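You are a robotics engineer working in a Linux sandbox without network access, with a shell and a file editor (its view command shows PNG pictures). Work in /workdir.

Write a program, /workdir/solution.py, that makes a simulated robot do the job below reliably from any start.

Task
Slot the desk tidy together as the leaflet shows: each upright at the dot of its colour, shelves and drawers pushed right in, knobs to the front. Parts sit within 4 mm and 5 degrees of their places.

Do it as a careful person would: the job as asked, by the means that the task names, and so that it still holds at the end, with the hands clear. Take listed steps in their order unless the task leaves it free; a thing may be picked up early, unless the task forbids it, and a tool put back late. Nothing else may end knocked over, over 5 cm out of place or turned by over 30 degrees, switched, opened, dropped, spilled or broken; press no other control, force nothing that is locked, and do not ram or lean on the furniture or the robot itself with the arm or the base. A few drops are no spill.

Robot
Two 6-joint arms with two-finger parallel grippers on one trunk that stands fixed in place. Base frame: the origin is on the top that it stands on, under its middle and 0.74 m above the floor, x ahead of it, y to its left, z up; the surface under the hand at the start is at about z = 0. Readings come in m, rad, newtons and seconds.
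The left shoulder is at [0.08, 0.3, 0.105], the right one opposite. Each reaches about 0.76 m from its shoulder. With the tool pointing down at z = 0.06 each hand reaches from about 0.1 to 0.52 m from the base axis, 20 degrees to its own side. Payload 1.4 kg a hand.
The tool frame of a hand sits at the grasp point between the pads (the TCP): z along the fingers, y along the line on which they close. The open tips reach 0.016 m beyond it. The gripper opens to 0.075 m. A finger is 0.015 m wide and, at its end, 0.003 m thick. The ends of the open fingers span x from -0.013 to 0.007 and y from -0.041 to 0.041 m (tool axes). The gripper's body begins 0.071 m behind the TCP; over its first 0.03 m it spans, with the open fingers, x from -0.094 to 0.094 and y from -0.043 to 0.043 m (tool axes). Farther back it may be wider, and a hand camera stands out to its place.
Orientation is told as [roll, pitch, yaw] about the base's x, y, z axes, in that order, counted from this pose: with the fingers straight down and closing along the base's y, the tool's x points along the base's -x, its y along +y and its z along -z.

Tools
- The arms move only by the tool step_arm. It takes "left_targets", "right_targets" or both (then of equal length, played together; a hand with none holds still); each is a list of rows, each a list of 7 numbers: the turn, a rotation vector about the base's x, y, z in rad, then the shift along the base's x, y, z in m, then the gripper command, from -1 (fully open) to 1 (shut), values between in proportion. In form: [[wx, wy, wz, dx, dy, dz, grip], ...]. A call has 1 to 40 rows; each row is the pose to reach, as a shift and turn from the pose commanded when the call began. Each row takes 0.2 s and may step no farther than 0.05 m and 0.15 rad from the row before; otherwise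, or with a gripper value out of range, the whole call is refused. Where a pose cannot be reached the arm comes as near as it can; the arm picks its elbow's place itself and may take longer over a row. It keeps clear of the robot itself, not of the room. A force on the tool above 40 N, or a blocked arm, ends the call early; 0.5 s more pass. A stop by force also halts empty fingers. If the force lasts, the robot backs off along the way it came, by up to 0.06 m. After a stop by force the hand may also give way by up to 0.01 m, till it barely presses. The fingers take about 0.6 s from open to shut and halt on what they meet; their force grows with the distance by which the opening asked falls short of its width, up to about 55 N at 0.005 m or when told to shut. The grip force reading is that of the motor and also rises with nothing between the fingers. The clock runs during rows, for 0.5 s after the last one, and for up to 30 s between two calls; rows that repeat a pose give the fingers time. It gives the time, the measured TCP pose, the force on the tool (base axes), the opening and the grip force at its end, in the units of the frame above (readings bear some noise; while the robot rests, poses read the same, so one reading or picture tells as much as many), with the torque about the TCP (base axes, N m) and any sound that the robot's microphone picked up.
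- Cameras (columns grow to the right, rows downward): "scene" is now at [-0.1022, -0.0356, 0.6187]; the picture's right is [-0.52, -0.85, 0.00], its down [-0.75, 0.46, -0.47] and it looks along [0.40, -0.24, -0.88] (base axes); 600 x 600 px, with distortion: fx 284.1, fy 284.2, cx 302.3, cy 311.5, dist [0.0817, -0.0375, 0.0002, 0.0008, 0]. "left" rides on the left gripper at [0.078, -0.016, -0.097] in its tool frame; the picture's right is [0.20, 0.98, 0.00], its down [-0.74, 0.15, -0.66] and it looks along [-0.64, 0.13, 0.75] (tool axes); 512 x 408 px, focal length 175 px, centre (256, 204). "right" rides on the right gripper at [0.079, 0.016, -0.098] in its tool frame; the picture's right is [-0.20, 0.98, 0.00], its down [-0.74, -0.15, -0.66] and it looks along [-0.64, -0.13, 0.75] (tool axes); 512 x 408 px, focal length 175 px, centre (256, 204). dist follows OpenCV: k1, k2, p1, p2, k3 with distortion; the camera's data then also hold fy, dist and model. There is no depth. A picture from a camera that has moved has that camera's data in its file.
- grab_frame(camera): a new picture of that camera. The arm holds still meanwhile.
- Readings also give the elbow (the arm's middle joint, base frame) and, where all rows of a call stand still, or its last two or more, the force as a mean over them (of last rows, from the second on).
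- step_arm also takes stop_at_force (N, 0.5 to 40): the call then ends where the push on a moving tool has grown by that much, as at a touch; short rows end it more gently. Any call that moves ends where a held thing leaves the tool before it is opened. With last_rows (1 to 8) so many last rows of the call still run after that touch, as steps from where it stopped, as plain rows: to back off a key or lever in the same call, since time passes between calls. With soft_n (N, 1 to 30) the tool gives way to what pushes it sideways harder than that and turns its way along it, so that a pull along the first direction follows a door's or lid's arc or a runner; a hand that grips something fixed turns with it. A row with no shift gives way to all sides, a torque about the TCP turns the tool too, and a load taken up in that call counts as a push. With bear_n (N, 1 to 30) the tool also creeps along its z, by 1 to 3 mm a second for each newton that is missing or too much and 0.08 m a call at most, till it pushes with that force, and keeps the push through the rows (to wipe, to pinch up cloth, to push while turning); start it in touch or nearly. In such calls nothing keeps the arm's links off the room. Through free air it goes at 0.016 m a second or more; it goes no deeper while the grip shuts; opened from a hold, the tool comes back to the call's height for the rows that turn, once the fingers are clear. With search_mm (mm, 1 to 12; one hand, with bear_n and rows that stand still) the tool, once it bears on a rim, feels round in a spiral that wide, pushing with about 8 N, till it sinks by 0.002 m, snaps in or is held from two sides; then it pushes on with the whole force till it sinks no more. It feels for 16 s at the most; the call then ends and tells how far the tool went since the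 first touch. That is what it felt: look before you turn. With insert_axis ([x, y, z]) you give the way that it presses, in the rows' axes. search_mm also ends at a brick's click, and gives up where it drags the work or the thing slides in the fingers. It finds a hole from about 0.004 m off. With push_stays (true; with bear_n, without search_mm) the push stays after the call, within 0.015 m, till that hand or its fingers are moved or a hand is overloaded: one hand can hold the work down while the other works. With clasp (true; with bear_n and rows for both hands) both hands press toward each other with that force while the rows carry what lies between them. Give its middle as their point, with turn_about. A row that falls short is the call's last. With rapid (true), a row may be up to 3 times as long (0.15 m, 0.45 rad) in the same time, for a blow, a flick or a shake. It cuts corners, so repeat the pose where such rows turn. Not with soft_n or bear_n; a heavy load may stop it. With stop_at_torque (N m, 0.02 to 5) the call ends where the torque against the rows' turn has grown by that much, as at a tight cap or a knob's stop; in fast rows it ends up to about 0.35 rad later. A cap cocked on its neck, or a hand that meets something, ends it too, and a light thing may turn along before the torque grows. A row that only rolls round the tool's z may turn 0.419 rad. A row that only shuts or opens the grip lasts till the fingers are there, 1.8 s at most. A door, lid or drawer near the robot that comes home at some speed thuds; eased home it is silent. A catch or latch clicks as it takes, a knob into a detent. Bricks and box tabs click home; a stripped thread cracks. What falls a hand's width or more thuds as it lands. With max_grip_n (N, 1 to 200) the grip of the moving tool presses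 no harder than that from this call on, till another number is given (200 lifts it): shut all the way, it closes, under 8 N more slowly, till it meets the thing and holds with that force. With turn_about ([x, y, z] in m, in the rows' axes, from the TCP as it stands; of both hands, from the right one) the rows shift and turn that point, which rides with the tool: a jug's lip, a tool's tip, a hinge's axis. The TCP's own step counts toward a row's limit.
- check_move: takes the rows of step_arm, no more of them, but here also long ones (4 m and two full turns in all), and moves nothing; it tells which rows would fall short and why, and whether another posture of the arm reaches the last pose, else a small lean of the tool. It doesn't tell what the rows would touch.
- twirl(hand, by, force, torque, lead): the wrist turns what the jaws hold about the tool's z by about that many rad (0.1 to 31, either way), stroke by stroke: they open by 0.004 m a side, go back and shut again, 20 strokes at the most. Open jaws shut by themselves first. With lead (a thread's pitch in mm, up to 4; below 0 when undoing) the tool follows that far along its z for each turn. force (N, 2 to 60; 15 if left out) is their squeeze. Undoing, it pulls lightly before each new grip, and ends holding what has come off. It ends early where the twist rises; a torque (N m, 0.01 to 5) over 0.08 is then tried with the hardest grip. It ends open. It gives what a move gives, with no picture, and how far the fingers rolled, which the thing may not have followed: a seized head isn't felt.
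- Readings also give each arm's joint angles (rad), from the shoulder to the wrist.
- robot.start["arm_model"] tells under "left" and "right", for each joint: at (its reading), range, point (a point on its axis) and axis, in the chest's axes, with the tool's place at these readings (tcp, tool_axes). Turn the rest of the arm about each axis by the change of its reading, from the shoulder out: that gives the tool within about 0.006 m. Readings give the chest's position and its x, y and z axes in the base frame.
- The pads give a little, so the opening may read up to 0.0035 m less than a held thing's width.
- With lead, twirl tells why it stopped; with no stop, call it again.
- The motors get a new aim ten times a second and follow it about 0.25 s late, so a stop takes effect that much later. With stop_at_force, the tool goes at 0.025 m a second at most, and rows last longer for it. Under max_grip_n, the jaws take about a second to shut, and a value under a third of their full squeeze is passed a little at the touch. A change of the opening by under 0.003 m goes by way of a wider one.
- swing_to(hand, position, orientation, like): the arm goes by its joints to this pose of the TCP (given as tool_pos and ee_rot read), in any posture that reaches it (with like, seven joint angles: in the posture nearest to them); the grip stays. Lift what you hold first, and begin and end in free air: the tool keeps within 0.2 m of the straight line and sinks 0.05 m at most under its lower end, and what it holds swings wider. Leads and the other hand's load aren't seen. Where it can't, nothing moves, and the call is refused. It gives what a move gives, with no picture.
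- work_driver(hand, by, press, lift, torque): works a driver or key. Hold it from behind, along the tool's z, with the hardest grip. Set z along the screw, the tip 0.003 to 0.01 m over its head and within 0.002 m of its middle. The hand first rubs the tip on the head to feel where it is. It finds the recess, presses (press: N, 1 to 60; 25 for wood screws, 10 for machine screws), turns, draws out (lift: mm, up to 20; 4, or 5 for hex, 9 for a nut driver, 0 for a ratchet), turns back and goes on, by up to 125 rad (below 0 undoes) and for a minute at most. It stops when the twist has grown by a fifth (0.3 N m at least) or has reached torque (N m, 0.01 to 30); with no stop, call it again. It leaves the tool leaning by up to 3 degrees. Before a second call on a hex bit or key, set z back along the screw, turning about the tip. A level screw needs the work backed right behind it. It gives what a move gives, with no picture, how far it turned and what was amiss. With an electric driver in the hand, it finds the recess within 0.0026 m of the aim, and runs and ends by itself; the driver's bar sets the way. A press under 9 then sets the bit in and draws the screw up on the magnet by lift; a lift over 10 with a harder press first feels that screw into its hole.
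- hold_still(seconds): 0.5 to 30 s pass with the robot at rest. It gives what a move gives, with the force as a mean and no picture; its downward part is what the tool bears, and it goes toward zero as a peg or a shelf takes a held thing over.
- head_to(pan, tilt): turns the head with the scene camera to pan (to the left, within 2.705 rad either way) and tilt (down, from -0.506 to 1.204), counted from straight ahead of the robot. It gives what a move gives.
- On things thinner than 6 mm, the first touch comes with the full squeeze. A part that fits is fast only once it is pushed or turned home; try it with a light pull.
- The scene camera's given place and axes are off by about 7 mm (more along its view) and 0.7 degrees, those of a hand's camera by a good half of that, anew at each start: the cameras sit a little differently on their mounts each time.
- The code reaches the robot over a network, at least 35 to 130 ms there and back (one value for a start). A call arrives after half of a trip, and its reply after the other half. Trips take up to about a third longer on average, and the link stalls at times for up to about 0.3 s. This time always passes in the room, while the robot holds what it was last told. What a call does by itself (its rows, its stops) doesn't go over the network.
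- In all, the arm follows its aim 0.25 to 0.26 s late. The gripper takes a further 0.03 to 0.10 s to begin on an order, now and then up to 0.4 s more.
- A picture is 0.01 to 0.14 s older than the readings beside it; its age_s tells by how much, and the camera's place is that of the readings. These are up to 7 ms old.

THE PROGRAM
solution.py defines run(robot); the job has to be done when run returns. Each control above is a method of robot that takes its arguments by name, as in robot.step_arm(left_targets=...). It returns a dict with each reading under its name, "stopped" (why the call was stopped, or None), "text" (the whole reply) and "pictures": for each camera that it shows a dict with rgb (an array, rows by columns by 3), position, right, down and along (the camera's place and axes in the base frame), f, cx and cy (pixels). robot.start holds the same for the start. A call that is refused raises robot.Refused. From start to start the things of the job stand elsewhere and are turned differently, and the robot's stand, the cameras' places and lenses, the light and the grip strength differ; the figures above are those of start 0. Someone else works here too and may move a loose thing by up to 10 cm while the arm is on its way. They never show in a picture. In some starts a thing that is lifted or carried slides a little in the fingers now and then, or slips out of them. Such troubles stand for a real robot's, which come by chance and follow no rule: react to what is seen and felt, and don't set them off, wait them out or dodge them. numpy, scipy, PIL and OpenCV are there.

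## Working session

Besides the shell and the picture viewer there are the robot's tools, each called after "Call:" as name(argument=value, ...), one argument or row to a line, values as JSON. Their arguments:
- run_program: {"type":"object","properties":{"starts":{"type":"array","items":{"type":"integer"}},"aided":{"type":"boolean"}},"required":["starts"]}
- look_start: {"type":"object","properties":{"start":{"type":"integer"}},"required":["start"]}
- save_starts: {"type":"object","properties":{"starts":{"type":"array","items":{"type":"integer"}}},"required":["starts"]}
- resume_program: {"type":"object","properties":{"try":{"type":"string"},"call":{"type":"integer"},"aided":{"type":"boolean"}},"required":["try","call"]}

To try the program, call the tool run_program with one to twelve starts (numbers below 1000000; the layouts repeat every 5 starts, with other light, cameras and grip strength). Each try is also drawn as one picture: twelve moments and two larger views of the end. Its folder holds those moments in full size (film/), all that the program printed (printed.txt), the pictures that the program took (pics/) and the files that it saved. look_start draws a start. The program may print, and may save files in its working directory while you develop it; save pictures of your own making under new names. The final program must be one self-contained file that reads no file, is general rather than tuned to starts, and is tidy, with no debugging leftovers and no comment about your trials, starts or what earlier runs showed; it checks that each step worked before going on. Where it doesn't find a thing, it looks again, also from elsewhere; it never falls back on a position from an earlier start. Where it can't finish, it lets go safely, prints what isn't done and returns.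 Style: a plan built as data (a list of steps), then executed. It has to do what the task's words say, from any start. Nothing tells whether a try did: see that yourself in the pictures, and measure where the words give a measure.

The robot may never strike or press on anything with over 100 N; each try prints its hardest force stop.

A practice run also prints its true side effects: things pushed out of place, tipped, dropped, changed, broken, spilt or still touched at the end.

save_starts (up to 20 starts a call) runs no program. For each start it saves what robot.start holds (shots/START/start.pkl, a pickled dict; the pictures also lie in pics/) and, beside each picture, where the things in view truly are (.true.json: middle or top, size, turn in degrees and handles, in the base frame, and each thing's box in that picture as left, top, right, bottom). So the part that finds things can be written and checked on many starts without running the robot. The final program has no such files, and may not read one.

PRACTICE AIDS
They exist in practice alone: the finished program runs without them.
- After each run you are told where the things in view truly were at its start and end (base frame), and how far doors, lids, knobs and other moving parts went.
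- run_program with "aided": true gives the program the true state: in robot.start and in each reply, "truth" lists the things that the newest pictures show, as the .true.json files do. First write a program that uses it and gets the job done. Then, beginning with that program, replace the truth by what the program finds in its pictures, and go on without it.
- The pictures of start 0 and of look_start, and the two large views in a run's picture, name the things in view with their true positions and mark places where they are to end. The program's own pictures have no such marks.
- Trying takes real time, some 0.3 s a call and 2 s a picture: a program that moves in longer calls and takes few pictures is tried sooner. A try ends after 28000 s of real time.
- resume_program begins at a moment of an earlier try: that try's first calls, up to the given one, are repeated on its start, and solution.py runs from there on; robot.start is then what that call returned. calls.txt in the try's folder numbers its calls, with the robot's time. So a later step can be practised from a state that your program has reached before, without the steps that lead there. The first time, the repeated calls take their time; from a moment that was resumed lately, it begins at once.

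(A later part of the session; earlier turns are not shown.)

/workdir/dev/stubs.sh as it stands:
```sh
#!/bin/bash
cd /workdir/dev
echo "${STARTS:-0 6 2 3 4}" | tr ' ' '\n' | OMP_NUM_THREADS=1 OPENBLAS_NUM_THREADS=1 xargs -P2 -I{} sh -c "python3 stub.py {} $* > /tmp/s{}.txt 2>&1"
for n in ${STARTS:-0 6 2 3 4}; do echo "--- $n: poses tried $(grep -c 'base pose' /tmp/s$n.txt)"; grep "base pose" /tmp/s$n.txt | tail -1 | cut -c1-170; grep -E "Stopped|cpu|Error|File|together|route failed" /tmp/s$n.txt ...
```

```bash
cd /workdir; cat src/m_tuck.py src/n_run.py; cat dev/prelude.py dev/e4.py
```

```text
# ---------------------------------------------------------------- fitting a part

class Tuck:
    """Works the held part into its slot, tilted so that one corner goes in first and finds the walls.

    The state tells where that corner is from its place at the mouth (u across, v along, w inward; mm), how the
    part is turned about it (degrees), and how it pushes (N). u and v count toward the walls at that corner.
    """

    def __init__(self, bench, step, corner, offset):
        self.bench, self.hold, self.step, self.kind = bench, bench.hold, step, step.kind
        self.signs = np.array([*corner, 1])
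        self.turn_signs = np.array([corner[1], -corner[0], -corner[0] * corner[1]]) * DEG
        self.corner = at(*np.multiply(self.kind.half, corner))
        self.state = dict(u=-self.kind.inset[0], v=offset - self.kind.inset[1], w=-self.kind.run_up,
                          skew=self.kind.tilt[1], tilt=self.kind.tilt[0], yaw=0, push_u=0, push_v=0, push_w=0)

    @property
    def mouth(self):
        return self.bench.base.pose @ self.step.mouth @ self.corner

    @property
    def measured(self):
        twist = pose_twist(inverse(self.mouth) @ self.hold.part.pose @ self.kind.end @ self.corner)
        return np.r_[twist[:3] * self.signs / MM, twist[3:] / self.turn_signs]

    @property
    def depth(self):
        return self.step.depth_of(inverse(self.bench.base.pose) @ self.hold.part.pose)

    def is_astray(self, slack=0):
        """Whether the leading corner is so far aside that it cannot be in the slot."""
        u, v, w = self.measured[:3]
        return abs(u) > 4.5 + slack or (abs(v) > 6.5 + slack and w > 9)

    def tool(self, values):
        pose = twist_pose(np.r_[values[:3] * self.signs * MM, values[3:6] * self.turn_signs])
        return self.mouth @ pose @ inverse(self.hold.part.seat @ self.kind.end @ self.corner)

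    def values(self, **changes):
        return np.array(list({**self.state, **changes}.values()), float)

    def look(self, play):
        """Finds the base and the held part in a new picture; tells whether the base showed."""
        view = self.bench.sight(self.hold.arm, self.bench.base, play)
        check_grip(self.hold)
        if view:
            refit_held(self.bench, self.hold, view)
        return bool(view)

    def approach(self):
        """Brings the part near its slot, following the base if that has been moved."""
        for _ in range(3):
            expected = self.bench.base.pose
            near = self.values(v=self.state["v"] + self.kind.stand_off, w=self.state["w"] - 12)
            self.bench.reach(self.hold.arm, self.tool(near))
            if not self.look(1):
                break
            if apart(expected, self.bench.base.pose) < 0.03:
                return
        raise Trouble("the base is not under the hand")

    def hover(self):
        arm, lead = self.hold.arm, self.hold.part.seat @ self.kind.end @ self.corner
        for back in (4, 0):
            pose = arm.link.eased(self.tool(self.values(w=self.state["w"] - back)), -0.03)
            arm.settle(pose, lead[:3, 3], (1 + back / 2) * MM)
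            if not self.look(1):
                raise Trouble("the base does not show under the hand")
        arm.settle(self.tool(self.values()), lead[:3, 3])
        peek(self, "hover", 1)

    def anchor(self, axes):
        """Takes the corner's place along some axes to be where it is."""
        self.state.update({axis: value for axis, value in zip("uvw", self.measured) if axis in axes})

    def go(self, rows, at_corner=True, wiggle=(0, 0, 0, 0, 0, 0), **changes):
        """Goes to a changed state in some rows, pushing at the corner or at the middle of the end."""
        path = np.linspace(self.values(), self.values(**changes), rows + 1)
        path[:, :6] += np.sin(np.outer(np.linspace(0, 2 * np.pi, rows + 1), (1, 2, 1, 1, 2, 1))) * wiggle
        self.state.update(changes)
        point = self.hold.part.seat @ self.kind.end @ (self.corner if at_corner else np.eye(4))
        self.hold.arm.press([self.tool(values) for values in path], point[:3, 3],
                            (path[:, 6:] * self.signs) @ self.mouth[:3, :3].T)

    def catch(self):
        """Slides the leading corner over the mouth until it meets the slot's side; tells whether it sank in."""
        kind = self.kind
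        if kind.backing:
            self.go(4, v=self.state["v"] - kind.backing)
        self.go(2 + int(kind.run_up / 2), w=kind.touch[0])
        peek(self, "touch")
        self.go(2, push_w=kind.touch[1])
        self.go(8, u=0.5, push_u=1.5, v=0 if kind.weigh else self.state["v"], push_v=kind.weigh)
        peek(self, "slide")
        if self.is_astray(2):
            return False
        self.anchor("uvw" if kind.weigh else "uw")
        self.go(6, tilt=1.5, w=self.state["w"] + 4, push_u=0.5, push_v=kind.weigh / 2, push_w=kind.force)
        peek(self, "untilt")
        for _ in range(2):
            if self.measured[2] < 6:
                self.anchor("w")
                self.go(8, wiggle=(0, not kind.tilt[1], 0, 0, 0.5, kind.wiggle), w=self.state["w"] + 4)
                peek(self, "sink")
        return self.measured[2] > 2.5

    def sweep(self):
        """Takes the far corner off the rim and lets the leading one slide to the slot's end."""
        self.anchor("uvw")
        self.go(3, w=max(self.state["w"] - 2.5, 3), skew=self.kind.tilt[1], push_u=0.3, push_w=0)
        peek(self, "lift")
        self.go(8, wiggle=(0, 0, 0, 0, 0, self.kind.wiggle / 2), v=max(self.state["v"], 0) + 1, push_v=1.0)
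        peek(self, "sweep")

    def work_in(self):
        """Pushes the part on as deep as it is to be held, rocking it where it sticks."""
        kind, goal, stalls = self.kind, self.hold.depth, 0
        while stalls < 3:
            before = self.depth
            self.anchor("uvw")
            w = min(self.state["w"] + max(3.5, 0.3 * self.state["w"]), goal + 2)
            skew = kind.tilt[1] * np.interp(w, (4.5, 8, 14), (1, 0.55, 0))
            rock = np.array((0, 0.5 * (skew == 0), 0, 0.3, 0.4, kind.wiggle)) * (0.7 + 0.5 * stalls)
            self.go(8, False, rock, w=w, skew=skew, tilt=0, push_u=0, push_v=0.8 * (skew > 0),
                    push_w=kind.force * (1 + 0.5 * stalls))
            peek(self, "work in")
            if self.depth > goal - 1 or self.is_astray(1.5):
                return
            stalls = stalls + 1 if self.depth < before + 1 else 0

    def enter(self):
        """Tells whether the part went in, and shows in its slot deep enough to be let go."""
        if not self.catch():
            return False
        for _ in range(2):
            if self.kind.tilt[1] and not self.kind.weigh and self.depth < 10:
                self.sweep()
            self.work_in()
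            self.look(3)
            peek(self, "check", 0)
            if self.is_astray() or self.measured[2] < 2.5:
                break
            if self.depth > self.kind.least_hold - 3.5:
                return True
        return False

    def back_out(self):
        arm, way = self.hold.arm, max(self.measured[2], 0) + self.kind.run_up + 4
        arm.relax()
        arm.glide(arm.link.eased(shift(*self.mouth[:3, 2] * -way * MM) @ arm.pose, -0.03), 0.003)
        self.bench.doubt.widen(self.bench.base, (2, 2, 0.7))


def tuck_in(bench, step):
    """Brings the held part to its slot and in, trying other corners as needed, and lets it go."""
    kind, hold = step.kind, bench.hold
    corners = [corner for corner in kind.corners if
               hand_room(hold.arm, bench.base.pose @ step.seat(-kind.run_up - 4, corner) @ inverse(hold.part.seat)) > -0.02]
    tucks = [Tuck(bench, step, *choice) for choice in zip(cycle(corners or kind.corners), (0, 0, -1, 1, 1, -1, 0, 0))]
    tucks[0].approach()
    for tuck in tucks:
        debug("== tuck", hold.part.name, tucks.index(tuck), tuck.signs)
        try:
            tuck.hover()
            if tuck.enter():
                break
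        except Trouble:
            debug("tuck trouble", sys.exc_info()[1])
            check_grip(hold)
        tuck.back_out()
    else:
        raise Trouble(f"the {hold.part.name} does not go in")
    bench.fitted[step] = hold.part
    release(bench, bench.base, step.seat(min(tuck.depth, kind.depth)))


def depth_in_picture(bench, view, step):
    """The share that is found of those edges of a fitted part that tell its depth, and the depth that suits best."""
    kind, part, base, found = step.kind, bench.fitted[step], bench.base.pose, [(0.0, 0.0)]
    others = [thing.body for thing in bench.known() if thing is not part]
    onward = shift(*(inverse(view.pose) @ base @ step.mouth)[:3, 2] * MM)
    for start in np.arange(kind.depth, kind.least_hold - 14, -5):
        pose = base @ step.seat(start)
        fit = Fit(view, [(part.shape, pose)], freedom(pose @ kind.end, (0.5, 0.5, 2), (0.8, 0.8, 0.4)), others, 4, ShadedOutline)
        if fit.count:
            telling = fit.outline.weight * np.minimum(np.abs(fit.outline.travel(onward)) / 0.35, 1)
            depth = step.depth_of(inverse(base) @ fit.motion @ pose)
            expected = abs(depth - step.depth_of(part.seat)) < 4
            found.append((fit.match @ telling / (telling.sum() + 2) + 0.04 * expected, depth))
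    keep("depth", view, [(part.shape, base @ step.home)], others)
    debug("seen", part.name, "believed", round(step.depth_of(part.seat) - kind.depth, 1), [(round(q, 2), round(d - kind.depth, 1)) for q, d in sorted(found)[:-5:-1]])
    return max(found)


def measure_depth(bench, step, first_view):
    """Looks from the front how deep a fitted part sits, from several places if need be."""
    kind, part = step.kind, bench.fitted[step]
    front = bench.viewpoints(apply(part.pose, np.multiply(kind.push_at, MM)), 0, heading(bench.base.pose) + np.pi / 2,
                             15 if kind.slides_level else 40)
    for arm, pose in islice(cycle(islice(front, 3)), first_view, first_view + 3):
        bench.reach(arm, pose)
        view = bench.sight(arm, bench.base)
        quality, depth = depth_in_picture(bench, view, step) if view else (0, 0)
        if quality > 0.33:
            part.seat = step.seat(min(depth, kind.depth))
            return depth
    raise Trouble(f"the {part.name} does not show in the tidy")


def push_on(bench, step, goal, force):
    """Pushes a fitted part toward a depth with shaking fingertips, never far ahead of it; gives the depth they reach."""
    kind, part, base = step.kind, bench.fitted[step], bench.base
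    start = step.depth_of(part.seat)
    arm, tool = next(fingertip_pushes(bench, step, part, start, SCANT), (None, None))
    if arm is None:
        raise Trouble(f"the fingers cannot get at the {part.name}")
    tips = inverse(kind.end) @ tool @ at(z=16)

    def reached():
        return (apply(inverse(base.pose @ step.mouth) @ arm.pose, 16 * MM * Z) - tips[:3, 3])[2] / MM

    arm.set_fingers(0)
    bench.reach(arm, base.pose @ step.seat(start - 12) @ tool)
    bench.sight(arm, base)
    arm.settle(base.pose @ step.seat(start - 5) @ tool, tolerance=1.3 * MM)
    mouth, phase, stalls = base.pose @ step.mouth, np.linspace(0, 2 * np.pi, 9), 0
    while stalls < 2 and (depth := reached()) < goal + 0.5:
        shake = (0.6 + stalls) * np.c_[np.sin(2 * phase), np.sin(phase)]
        poses = [mouth @ at(*place) @ tips @ at(z=-16) for place in np.c_[shake, np.linspace(depth, min(depth + 9, goal), 9)]]
        arm.press(poses, 16 * MM * Z, [mouth[:3, 2] * force] * 9)
        stalls = stalls + 1 if reached() < depth + 2 else 0
        peek_push(bench, arm, step, reached())
    part.seat = step.seat(np.clip(reached(), start, kind.depth))
    bench.doubt.widen(base, (2, 2, 0.7))
    bench.sight(arm, base, 3)
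    depth = reached()
    debug("pushed", part.name, round(start - kind.depth, 1), round(depth - kind.depth, 1), arm.force)
    arm.relax()
    arm.glide(arm.link.eased(base.pose @ step.seat(depth - 20) @ tool), 0.005)
    return depth


def push_home(bench, step):
    """Makes sure that a fitted part is right in, pushing harder as needed.

    Each time that the fingertips get all the way, a picture that shows the part a little short counts for less.
    """
    kind, slack = step.kind, 2.2
    for turn_number, (beyond, force) in enumerate(((-0.5, 0.3), (1, 0.6), (2, 1), (3, 1.5), (4, 2))):
        if measure_depth(bench, step, turn_number) > kind.depth - slack:
            return
        if push_on(bench, step, kind.depth + beyond, force * kind.force) > kind.depth - 1.5:
            slack += 5
    raise Trouble(f"the {bench.fitted[step].name} does not go right in")


def fit_part(bench, step):
    bench.glance()
    if step not in bench.fitted:
        if bench.hold is None:
            fetch(bench, step)
        tuck_in(bench, step)
    push_home(bench, step)
    bench.stand_back()


def check_slides(bench, step):
    """Sees that no shelf or drawer has crept out again, and takes the hands clear."""
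    for done in FITTINGS:
        if done.kind.slides_level:
            push_home(bench, done)
    bench.stand_back()


# ---------------------------------------------------------------- the plan

def fitting(title, parts, kind, home):
    return Step(title, fit_part, parts, kind, home)


FITTINGS = [
    fitting("stand the back board in the base", ("back board",), BOARD, at(y=BOARD_Y)),
    *[fitting(f"stand the {colour} upright at its dot", (colour + " upright",), UPRIGHT, at(x)) for colour, x in SLOT_X.items()],
    fitting("slot the panda rail over the uprights", ("panda rail",), RAIL, at(0, RAIL_Y, 120)),
    fitting("slide the lemon panel down the middle", ("lemon panel",), PANEL, at(0, PANEL_Y, 20)),
    fitting("push in the left shelf", SHELVES, SHELF, at(-66.5, -3, SHELF_LEVELS[0] + 0.3)),
    fitting("push in the lower right shelf", SHELVES, SHELF, at(66.5, -3, SHELF_LEVELS[0] + 0.3)),
    fitting("push in the upper right shelf", SHELVES, SHELF, at(66.5, -3, SHELF_LEVELS[1] + 0.3)),
    fitting("push in the pink drawer", ("pink drawer",), DRAWER, at(-66.5, -3, 20)),
    fitting("push in the mint drawer", ("mint drawer",), DRAWER, at(66.5, -3, 20)),
    fitting("push in the purple drawer", ("purple drawer",), DRAWER, at(66.5, -3, SHELF_LEVELS[0] + 6.1)),
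]

PLAN = [
    Step("find the parts", survey),
    Step("set the base down within reach", place_base),
    *FITTINGS,
    Step("check the shelves and drawers", check_slides),
]


# ---------------------------------------------------------------- carrying it out

def seek(bench, part):
    """Finds a part that has left the fingers: where it came from, or else standing on the table."""
    if part.carrier is not None:
        with suppress(Trouble):
            return bench.inspect(part.root, lambda view: bench.refit(view, part, *SEATED))
        bench.stand(part, part.pose, 60)
    bench.stand_back()
    bench.glance(anywhere=True)
    return bench.inspect(part)


def recover(bench, step):
    """After trouble: gets hands and things into a state from which a step can begin anew."""
    hold = bench.hold
    if hold is not None and not hold.is_firm:
        release(bench, *hold.origin)
        seek(bench, hold.part)
    if bench.hold is not None and hold.part is bench.base:
        set_down(bench, *hold.origin)
    bench.stand_back()
    if step is FITTINGS[0] and bench.hold is None and not bench.fitted:
        place_base(bench, step)


def attempt(bench, step):
    for tries_left in (2, 1, 0):
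        try:
            return step.action(bench, step)
        except Trouble as trouble:
            if not tries_left:
                raise
            print(f"Trying again to {step.title}: {trouble}.")
            debug("TROUBLE", trouble)
            recover(bench, step)


def let_go(bench):
    """Puts back what a hand still holds, and takes both hands clear."""
    with suppress(Trouble):
        if bench.hold is not None:
            (set_down if bench.hold.is_firm else release)(bench, *bench.hold.origin)
    for arm in bench.arms:
        with suppress(Trouble):
            bench.park(arm)


def run(robot):
    bench = Bench(robot)
    for number, step in enumerate(PLAN):
        try:
            debug("STEP", number, step.title, checkpoint(bench, number))
            attempt(bench, step)
        except Trouble as trouble:
            let_go(bench)
            print(f"Stopped: {trouble}. Not done:", "; ".join(step.title for step in PLAN[number:]))
            return
    print("The desk tidy is together.")
import pickle, sys
np.set_printoptions(precision=2, suppress=True, linewidth=170)
LOG = []
def tw(T):
    t = pose_twist(T); return np.round(np.r_[t[:3] / MM, t[3:] / DEG], 2)
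NOW = [0]
DEBUG = open('debug.txt', 'w', buffering=1) if __name__ != '__main__' and 'STUB' not in globals() else None
np.set_printoptions(legacy='1.25')
def debug(*a): print(f'{NOW[0]:6.1f}', *a, file=DEBUG)
NAMES = {}
def keep(tag, view, bodies, others, fit=None):
    if not hasattr(view, 'kept'): view.kept = cv2.imencode('.jpg', view.rgb.round().astype(np.uint8), [cv2.IMWRITE_JPEG_QUALITY, 96])[1]
    LOG.append(dict(tag=tag, t=NOW[0], rgb=view.kept, focal=view.focal, centre=view.centre, dist=view.dist, read=view.read, pose=view.pose.copy(), blind=np.packbits(view.blind),
        bodies=[(NAMES.get(id(s)), p) for s, p in bodies], others=[(NAMES.get(id(s)), p) for s, p in others], motion=None if fit is None else fit.motion, quality=None if fit is None else fit.quality))
TRACE = []
def trace(a):
    r = a.reply; h = a.hand; NOW[0] = r['t']
    if r['stopped'] or 'reach' in r['text'] or 'sound' in r['text'] or 'heard' in r['text']: debug('NOTE', r['stopped'], [l for l in r['text'].split('\n') if not l.startswith(('left_', 'right_', 'chest', 'head', 't:'))])
    TRACE.append(dict(hand=h, t=r['t'], aim=a.aim.copy(), reading=a.joints.copy(), way=a.way.copy(), force=a.force.copy(), torque=np.array(r[h + '_torque']), q=np.array(r[h + '_joint angles']), pos=np.array(r[h+'_tool_pos']), text=r['text'][-300:]))
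def which_layout(robot):
    L = robot.start.get('truth', [dict(name='desk tidy base', centre=(0.247, 0.114))])
    while isinstance(L, dict): L = L.get('things') or L.get('scene') or sum((v if isinstance(v, list) else [] for v in L.values()), [])
    c = [t['centre'] for t in L if t['name'] == 'desk tidy base'][0]
    return int(np.argmin([np.hypot(c[0] - x, c[1] - y) for x, y, _ in LAYOUTS['base']]))
def save_log():
    pickle.dump(TRACE, open('trace.pkl', 'wb'))
    pickle.dump(LOG, open('log.pkl', 'wb'))
TRUE = {'desk tidy base': 'base', 'long board holder': 'long holder', 'short board holder': 'short holder', 'desk tidy leaflet': 'leaflet',
        'pink mini drawer': 'pink drawer', 'green mini drawer': 'mint drawer', 'purple mini drawer': 'purple drawer'}
LAYOUTS = {'base': [(0.257,-0.309,-95),(0.297,0.102,-74),(0.248,0.089,-84),(0.247,0.114,-91),(0.259,0.105,-112)],
 'long holder': [(0.42,-0.063,-93),(0.387,0.402,-89),(0.416,0.364,-94),(0.421,0.387,-90),(0.386,0.404,-75)],
 'short holder': [(0.327,-0.526,-90),(0.318,-0.13,-65),(0.2,-0.143,-88),(0.235,-0.119,-73),(0.146,-0.13,-68)],
 'shelf rest': [(0.171,-0.009,-65),(0.194,0.38,-69),(0.24,0.366,-85),(0.223,0.405,-77),(0.192,0.385,-101)],
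 'pink drawer': [(0.18,-0.607,-117),(0.205,-0.274,-92),(0.224,-0.276,-92),(0.22,-0.269,-87),(0.237,-0.275,-94)],
 'mint drawer': [(0.194,-0.76,-120),(0.276,-0.393,-54),(0.199,-0.367,-89),(0.197,-0.368,-118),(0.254,-0.379,-55)],
 'purple drawer': [(0.452,-0.693,-85),(0.416,-0.303,-103),(0.362,-0.252,-83),(0.405,-0.18,-102),(0.48,-0.176,-73)]}
def set_layout(b, n):
    T = b.things
    NAMES.update({id(t.shape): k for k, t in T.items()})
    for k, v in LAYOUTS.items():
        T[k].put(None, on_table(v[n][0], v[n][1], v[n][2] * DEG) @ shift(y=0.006 * ('drawer' in k)))
    for c, x in (('green', -57), ('red', -19), ('blue', 19), ('yellow', 57)): T[c + ' upright'].put(T['short holder'], shift(x * MM))
_kit = unpacked_kit
def unpacked_kit():
    things = _kit(); NAMES.update({id(t.shape): k for k, t in things.items()}); return things

def checkpoint(b, number):
    if 'STUB' in globals(): return ''
    name = lambda c: None if c is None else getattr(c, 'name', None) or c.hand
    state = dict(number=number, t=NOW[0], things={k: (name(t.carrier), t.seat, t.place) for k, t in b.things.items()}, fitted={PLAN.index(s): p.name for s, p in b.fitted.items()}, doubt=b.doubt.matrix, head=(b.head.read, b.head.fix),
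                 arms=[{k: v for k, v in vars(a).items() if k not in ('robot', 'link', 'told', 'reply')} for a in b.arms], links=[vars(a.link) for a in b.arms])
    pickle.dump(state, open(f'state{number}.pkl', 'wb')); return ''
def restore(b, state):
    owners = {**b.things, **{a.hand: a for a in b.arms}, None: None}
    for k, (c, seat, place) in state['things'].items(): t = b.things[k]; t.carrier, t.seat, t.place = owners[c], seat, place
    b.fitted = {PLAN[k]: b.things[p] for k, p in state['fitted'].items()}
    b.doubt.matrix = state['doubt']; b.head.read, b.head.fix = state['head']
    for a, v, l in zip(b.arms, state['arms'], state['links']): vars(a).update(v); vars(a.link).update(l)
PEEK = False
def peek(t, tag, play=None):
    a = t.hold.arm; F = t.mouth[:3, :3].T @ a.force * t.signs; m = t.measured; seen = ''
    if PEEK and play != 0:
        with supposing(t.bench):
            view = a.look(); b = t.bench; r = b.base
            fit = Fit(view, b.group(r, r.pose), freedom(view.pose, 2, 0.6), b.strangers(r), 8)
            r.seat = fit.motion @ r.pose
            refit_held(b, t.hold, view); seen = t.measured
    debug(f'  > {tag:8s}', m, 'F', F.round(1), 'seen', seen)
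_run = run
def run(robot):
    try: _run(robot)
    finally: save_log()
def peek_push(b, a, step, depth): debug('  > nudge', round(depth, 1), ((b.base.pose @ step.mouth)[:3, :3].T @ a.force).round(1))
```

```bash
cd /workdir; dev/build.sh dev/e4.py; time dev/stubs.sh; cat dev/stub.py; cat dev/one.py; cat dev/many.sh; cat dev/lib.py
```

```text
--- 0: poses tried 2
  58.8 base pose [310.  215.    0.    0.    0.  -52.5] 0.273 0.029 [0.2  0.21 0.22 0.23 0.23 0.2  0.22 0.22 0.25 0.25 0.25 0.25 0.23]
The desk tidy is together.
cpu 28.172080278396606 sim 1225.4000000000024 looks 146 calls 422
--- 6: poses tried 1
  36.0 base pose [325. 155.   0.   0.   0. -45.] 0.137 0.015 [0.15 0.23 0.23 0.23 0.23 0.1  0.14 0.09 0.13 0.1  0.09 0.25 0.25]
The desk tidy is together.
cpu 20.73364520072937 sim 1177.4000000000028 looks 151 calls 423
--- 2: poses tried 1
  36.6 base pose [325.  95.   0.   0.   0. -75.] 0.139 0.017 [0.12 0.22 0.15 0.23 0.23 0.08 0.16 0.2  0.21 0.21 0.11 0.1  0.22]
The desk tidy is together.
cpu 23.908058166503906 sim 1223.0000000000027 looks 156 calls 440
--- 3: poses tried 1
  36.2 base pose [310.  140.    0.    0.    0.  -67.5] 0.16 0.027 [0.1  0.22 0.11 0.23 0.23 0.1  0.18 0.23 0.24 0.25 0.12 0.1  0.25]
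The desk tidy is together.
cpu 29.704599380493164 sim 1210.6000000000024 looks 156 calls 443
--- 4: poses tried 4
  37.6 base pose [325.  95.   0.   0.   0. -75.] 0.13 0.039 [0.19 0.22 0.06 0.21 0.2  0.17 0.25 0.22 0.24 0.25 0.11 0.22 0.25]
 127.2 route failed 0.025 [[0.01 0.01]] [96, 370] [ 1.79 -0.56  2.29  1.21  2.43  1.31] [1.38 0.42 1.46 0.58 2.38 0.88]
The desk tidy is together.
cpu 37.44710326194763 sim 1209.800000000003 looks 151 calls 427
"""kinematic stand-in: python3 stub.py START"""
import sys,pickle,time
import types
mod=types.ModuleType('sol'); sys.modules['sol']=mod; g=mod.__dict__; g['STUB']=1
exec(compile(open('/workdir/solution.py').read(),'/workdir/solution.py','exec'),g); globals().update({k:v for k,v in g.items() if not k.startswith('__')})
BAND=np.array([6,15,15,14,12,12])*1e-3
class Robot:
    class Refused(Exception): pass
    def __init__(s,n):
        s.start=pickle.load(open(f'/workdir/shots/{n}/start.pkl','rb')); s.r=dict(s.start); s.t=0
        s.pose={h:frame(Rotation.from_euler('xyz',s.r[h+'_ee_rot']).as_matrix()@TOOL_DOWN,s.r[h+'_tool_pos']) for h in HANDS}
        s.q={h:Linkage(h).joints(s.pose[h]) for h in HANDS}
        s.mount={h:inverse(s.pose[h])@View(s.start['pictures'][h]).read for h in HANDS}
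        s.thick={h:0 for h in HANDS}; s.looks=0; s.w={}; s.calls=0
    def step_arm(s,**k):
        s.calls+=1
        for h in HANDS:
            if h+'_targets' not in k: continue
            rows=np.array(k[h+'_targets']); assert len(rows)<=40 and np.isfinite(rows).all()
            P=s.pose[h]; prev=P
            for r in rows:
                Q=frame(turn(r[:3])@P[:3,:3],P[:3,3]+r[3:6]); d=pose_twist(inverse(prev)@Q); prev=Q
                assert norm(d[:3])<=.05 and norm(d[3:])<=.15,d
                c=Linkage(h).joints(Q); assert np.isfinite(c).all(); s.q[h]=np.clip(s.q[h],c-BAND,c+BAND)
            s.pose[h]=Q; Q=Linkage(h).pose(s.q[h]); s.t+=.2*len(rows)+.6
            w=(1-r[6])/2*.075
            if w==0 and s.w.get(h,1)>0:
                s.thick[h]=0
                for t in B[0].known():
                    y=np.linspace(-.036,.036,145); ins=t.shape.hull.distance(apply(inverse(t.pose)@Q,np.c_[0*y,y,0*y+.009]))<0.0002
                    if ins[72]: s.thick[h]=.0634 if t.name=="base" else ins.sum()*.0005-.0007
            s.w[h]=w; s.r.update({h+'_tool_pos':Q[:3,3].tolist(),h+'_ee_rot':Rotation.from_matrix(Q[:3,:3]@TOOL_DOWN).as_euler('xyz').tolist(),h+'_opening':w if w else s.thick[h],'t':s.t})
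        return dict(s.r)
    def grab_frame(s,camera):
        s.looks+=1
        p=dict(s.start['pictures'][camera])
        if camera!='scene':
            C=Linkage(camera).pose(s.q[camera])@s.mount[camera]; p.update(position=C[:3,3],right=C[:3,0],down=C[:3,1],along=C[:3,2])
        return {'pictures':{camera:p}}
    def __getattr__(s,k): return lambda **kw: dict(s.r)
class FakeFit(Fit):
    def __init__(s,view,bodies,twists,others=(),reach=10,traced=None):
        s.amounts=np.zeros(twists.shape[1]); s.motion=np.eye(4); s.quality=.9; s.count=300; s.doubt=twists@twists.T*1e-2
g['Fit']=FakeFit
N=int(sys.argv[1]); B=[]
rng=np.random.default_rng(int(sys.argv[2]) if len(sys.argv)>2 else 0); DY=float(sys.argv[3]) if len(sys.argv)>3 else 0
def locate(self,view,root,area,tilt):
    B[:]=[self]; x,y,w=LAYOUTS[root.name][N%5]; e=rng.normal(size=3)*(len(sys.argv)>2)
    return on_table(x+e[0]*.006,y+DY+e[1]*.006,(w+e[2]*6)*DEG)@shift(y=0.006*('drawer' in root.name)),0.9
Bench.locate=locate
def sort_uprights(b,v):
    for c,x in (('green',-57),('red',-19),('blue',19),('yellow',57)): b.things[c+' upright'].seat=at(x)
    return True
def enter(t):
    t.hold.arm.settle(t.tool(t.values(u=0,v=0,skew=0,tilt=0))); t.hold.arm.settle(t.tool(t.values(u=0,v=0,skew=0,tilt=0,w=t.hold.depth))); return True
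Tuck.enter=enter
g['depth_in_picture']=lambda b,v,st:(.9,st.kind.depth if st.kind is PANEL else st.depth_of(b.fitted[st].seat))
g['sort_uprights']=sort_uprights; g['keep']=lambda *a:None; g['save_log']=lambda:None
t=time.time(); r=Robot(N); g['run'](r); print('cpu',time.time()-t,'sim',r.t,'looks',r.looks,'calls',r.calls)
"""python3 one.py LAYOUT SEED FIRST [LAST]: some steps in my contact model, the earlier ones taken as done"""
exec(open('/workdir/dev/phys.py').read())
def base_pose(n):
    f=f'/tmp/basepose{n}.pkl'
    if not os.path.exists(f):
        class F: start=pickle.load(open(f'/workdir/shots/{n}/start.pkl','rb'))
        b=Bench(F); set_layout(b,n%5); pickle.dump(best_base_pose(b,[s for s in PLAN if s.parts])[1],open(f,'wb'))
    return pickle.load(open(f,'rb'))
def trial(n,seed,first,last,mu=None):
    T=layout(n); e=np.random.default_rng(seed).normal(size=3); T['base'].put(None,base_pose(n)@on_table(e[0]*.003,e[1]*.003,e[2]*1.5*DEG)); done={}
    for st in PLAN[2:first]:
        p=[p for p in st.parts if p not in done][0]; done[p]=st.home; T[p].put(T['base'],st.home)
    busy={'base',*done,*[p for st in PLAN[first:last+1] for p in st.parts]}; busy|={T[p].root.name for p in busy}
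    busy|={k for k,t in T.items() if t.root.name in busy}
    r=Robot(n,seed,{k:t.pose for k,t in T.items()},PARKED,mu,[k for k in T if k not in busy],[p for p in done if 'WELD' in os.environ or first>7]); b=Bench(r); R[:]=[r]
    for k,t in T.items():
        if t.carrier is None: b.stand(b.things[k],t.pose,2)
        else: b.things[k].put(b.things[t.carrier.name],t.seat)
    for a in b.arms:
        a.offsets=r.off[a.hand]+r.rng.normal(size=6)*.25*DEG; a.calibrated=True; i=b.doubt.span[a]; b.doubt.matrix[i,i]=.3**2
    i=b.doubt.span[b.head]; b.doubt.matrix[i,i]*=.01
    B0=r.true('base'); note=''; t0=time.time(); COUNT[:]=[0]
    try:
        for st in PLAN[first:last+1]: debug('STEP',st.title); st.action(b,st)
    except Trouble as t: note=str(t)
    E=errors(r,PLAN[:last+1]); worst=max(E.values(),key=lambda v:max(v[0]/4,v[1]/5)); d=tw(inverse(B0)@r.true('base'))
    ok=worst[0]<3 and worst[1]<4 and not note
    print(f'RESULT {"ok  " if ok else "FAIL"} layout {n} seed {seed} step {first} mu {r.mu:.2f} tucks {COUNT[0]} worst {worst} base {d[[0,1,5]].round(0)} sim {r.t:.0f} cpu {time.time()-t0:.0f} {note}',flush=True)
    return r,b
R=[]; COUNT=[0]
def peek(t,tag,play=None):
    r=R[0]; M=r.true('base')@t.step.mouth@t.corner; p=t.hold.part; w=pose_twist(inverse(M)@r.true(p.name)@t.kind.end@t.corner); COUNT[0]+=tag=='hover'
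    C=[f"{o.split()[0]}@{(apply(inverse(M),x)*t.signs/MM).round(0)}{(F@M[:3,:3]*t.signs).round(1)}" for o,x,F in sorted(r.contacts(p.name),key=lambda c:-norm(c[2]))[:3]]
    debug(f'  > {tag:8s}',t.measured.round(1),'true',np.r_[w[:3]*t.signs/MM,w[3:]/t.turn_signs].round(1),*C)
def peek_push(b,a,step,depth):
    r=R[0]; M=r.true('base')@step.mouth; p=min([p for p in step.parts],key=lambda p:norm((inverse(M)@r.true(p)@step.kind.end)[:2,3])); w=tw(inverse(M)@r.true(p)@step.kind.end)
    C=[f"{o.split()[0]}@{(apply(inverse(M),x)/MM).round(0)}{(F@M[:3,:3]).round(1)}" for o,x,F in sorted(r.contacts(p,'?'),key=lambda c:-norm(c[2]))[:4]]
    debug('  > nudge',round(depth,1),'true',w.round(1),*C)
g['peek_push']=peek_push; g['peek']=peek; g['trace']=lambda a:NOW.__setitem__(0,a.reply['t']); g['again']=lambda *a:False
if __name__=='__main__':
    a=list(map(int,sys.argv[1:])); trial(a[0],a[1],a[2],a[-1])
#!/bin/bash
# many.sh "layouts" "seeds" "steps"
export OMP_NUM_THREADS=1 OPENBLAS_NUM_THREADS=1; cd /workdir/dev; mkdir -p /tmp/m
for t in $3; do for l in $1; do for s in $2; do echo $l $s $t; done; done; done | xargs -P2 -L1 sh -c 'python3 one.py $0 $(($1+100*$0+1000*$2)) $2 > /tmp/m/$0_$1_$2.txt 2>&1; tail -1 /tmp/m/$0_$1_$2.txt | cut -c8-170 | sed "s/\[ */[/g; s/ *\]/]/g; s/  */ /g"'
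import glob,pickle,sys,time
for f in sorted(glob.glob('/workdir/src/[a-y]_*.py')): exec(compile(open(f).read(),f,'exec'))
np.set_printoptions(precision=3,suppress=True,linewidth=170)
def load(run): return pickle.load(open(glob.glob(f'/workdir/runs/{run}*/log.pkl')[0],'rb'))
def draw(view,bodies,others=(),s=3,box=None,rot=True,pad=15,gain=1.0):
    o=Outline(view,bodies,others,2)
    im=np.clip(view.rgb[...,::-1]*gain,0,255).astype(np.uint8)
    if box is None:
        box=[0,0,*view.size] if not o.count else [*np.maximum(o.pixels.min(0)-pad,0).astype(int),*np.minimum(o.pixels.max(0)+pad,view.size).astype(int)]
    c=cv2.resize(im[box[1]:box[3],box[0]:box[2]],None,fx=s,fy=s,interpolation=cv2.INTER_CUBIC)
    if o.count:
        m,_=o.support(np.zeros(o.count),0.8)
        for p,k in zip(o.pixels,m):
            q=((p-box[:2]+0.5)*s-0.5)*8
            cv2.circle(c,(int(q[0]),int(q[1])),8,(0,255,0) if k>0.4 else (0,0,255),-1,cv2.LINE_AA,3)
    return c[::-1,::-1].copy() if rot else c
def show(ims,cols=2,out='/workdir/v/a.png',maxw=1600):
    h=max(i.shape[0] for i in ims); w=max(i.shape[1] for i in ims)
    ims=[cv2.copyMakeBorder(i,0,h-i.shape[0],0,w-i.shape[1],0) for i in ims]
    while len(ims)%cols: ims.append(np.zeros_like(ims[0]))
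    im=np.vstack([np.hstack(ims[i:i+cols]) for i in range(0,len(ims),cols)])
    k=min(1,maxw/im.shape[1],maxw/im.shape[0])
    if k<1: im=cv2.resize(im,None,fx=k,fy=k,interpolation=cv2.INTER_AREA)
    cv2.imwrite(out,im)
def tw(T): t=pose_twist(T); return np.round(np.r_[t[:3]/MM,t[3:]/DEG],2)
exec(open('/workdir/dev/prelude.py').read())
class FakeRobot: start=pickle.load(open('/workdir/shots/3/start.pkl','rb'))
_b=None
def shapes():
    global _b
    if _b is None: _b={k:t.shape for k,t in Bench(FakeRobot).things.items()}
    return _b
def entry(e):
    v=View.__new__(View); v.rgb=(e['rgb'] if e['rgb'].ndim==3 else cv2.imdecode(e['rgb'],1)).astype(np.float32)
    for k in ('focal','centre','dist','read','pose'): setattr(v,k,e[k].copy())
    v.size=np.array(v.rgb.shape[1::-1]); v.blind=np.unpackbits(e['blind']).reshape(v.rgb.shape[:2]).astype(bool)
    S=shapes()
    return v,[(S[n],p) for n,p in e["bodies"] if n in S],[(S[n],p) for n,p in e["others"] if n in S]
import json
def picture(path):
    p=json.load(open(path[:-4]+'.json')); p['rgb']=cv2.imread(path)[...,::-1].copy(); return p
def bench(n):
    b=Bench(FakeRobot); set_layout(b,n); return b
real	1m23.431s
user	2m13.290s
sys	0m2.447s
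```

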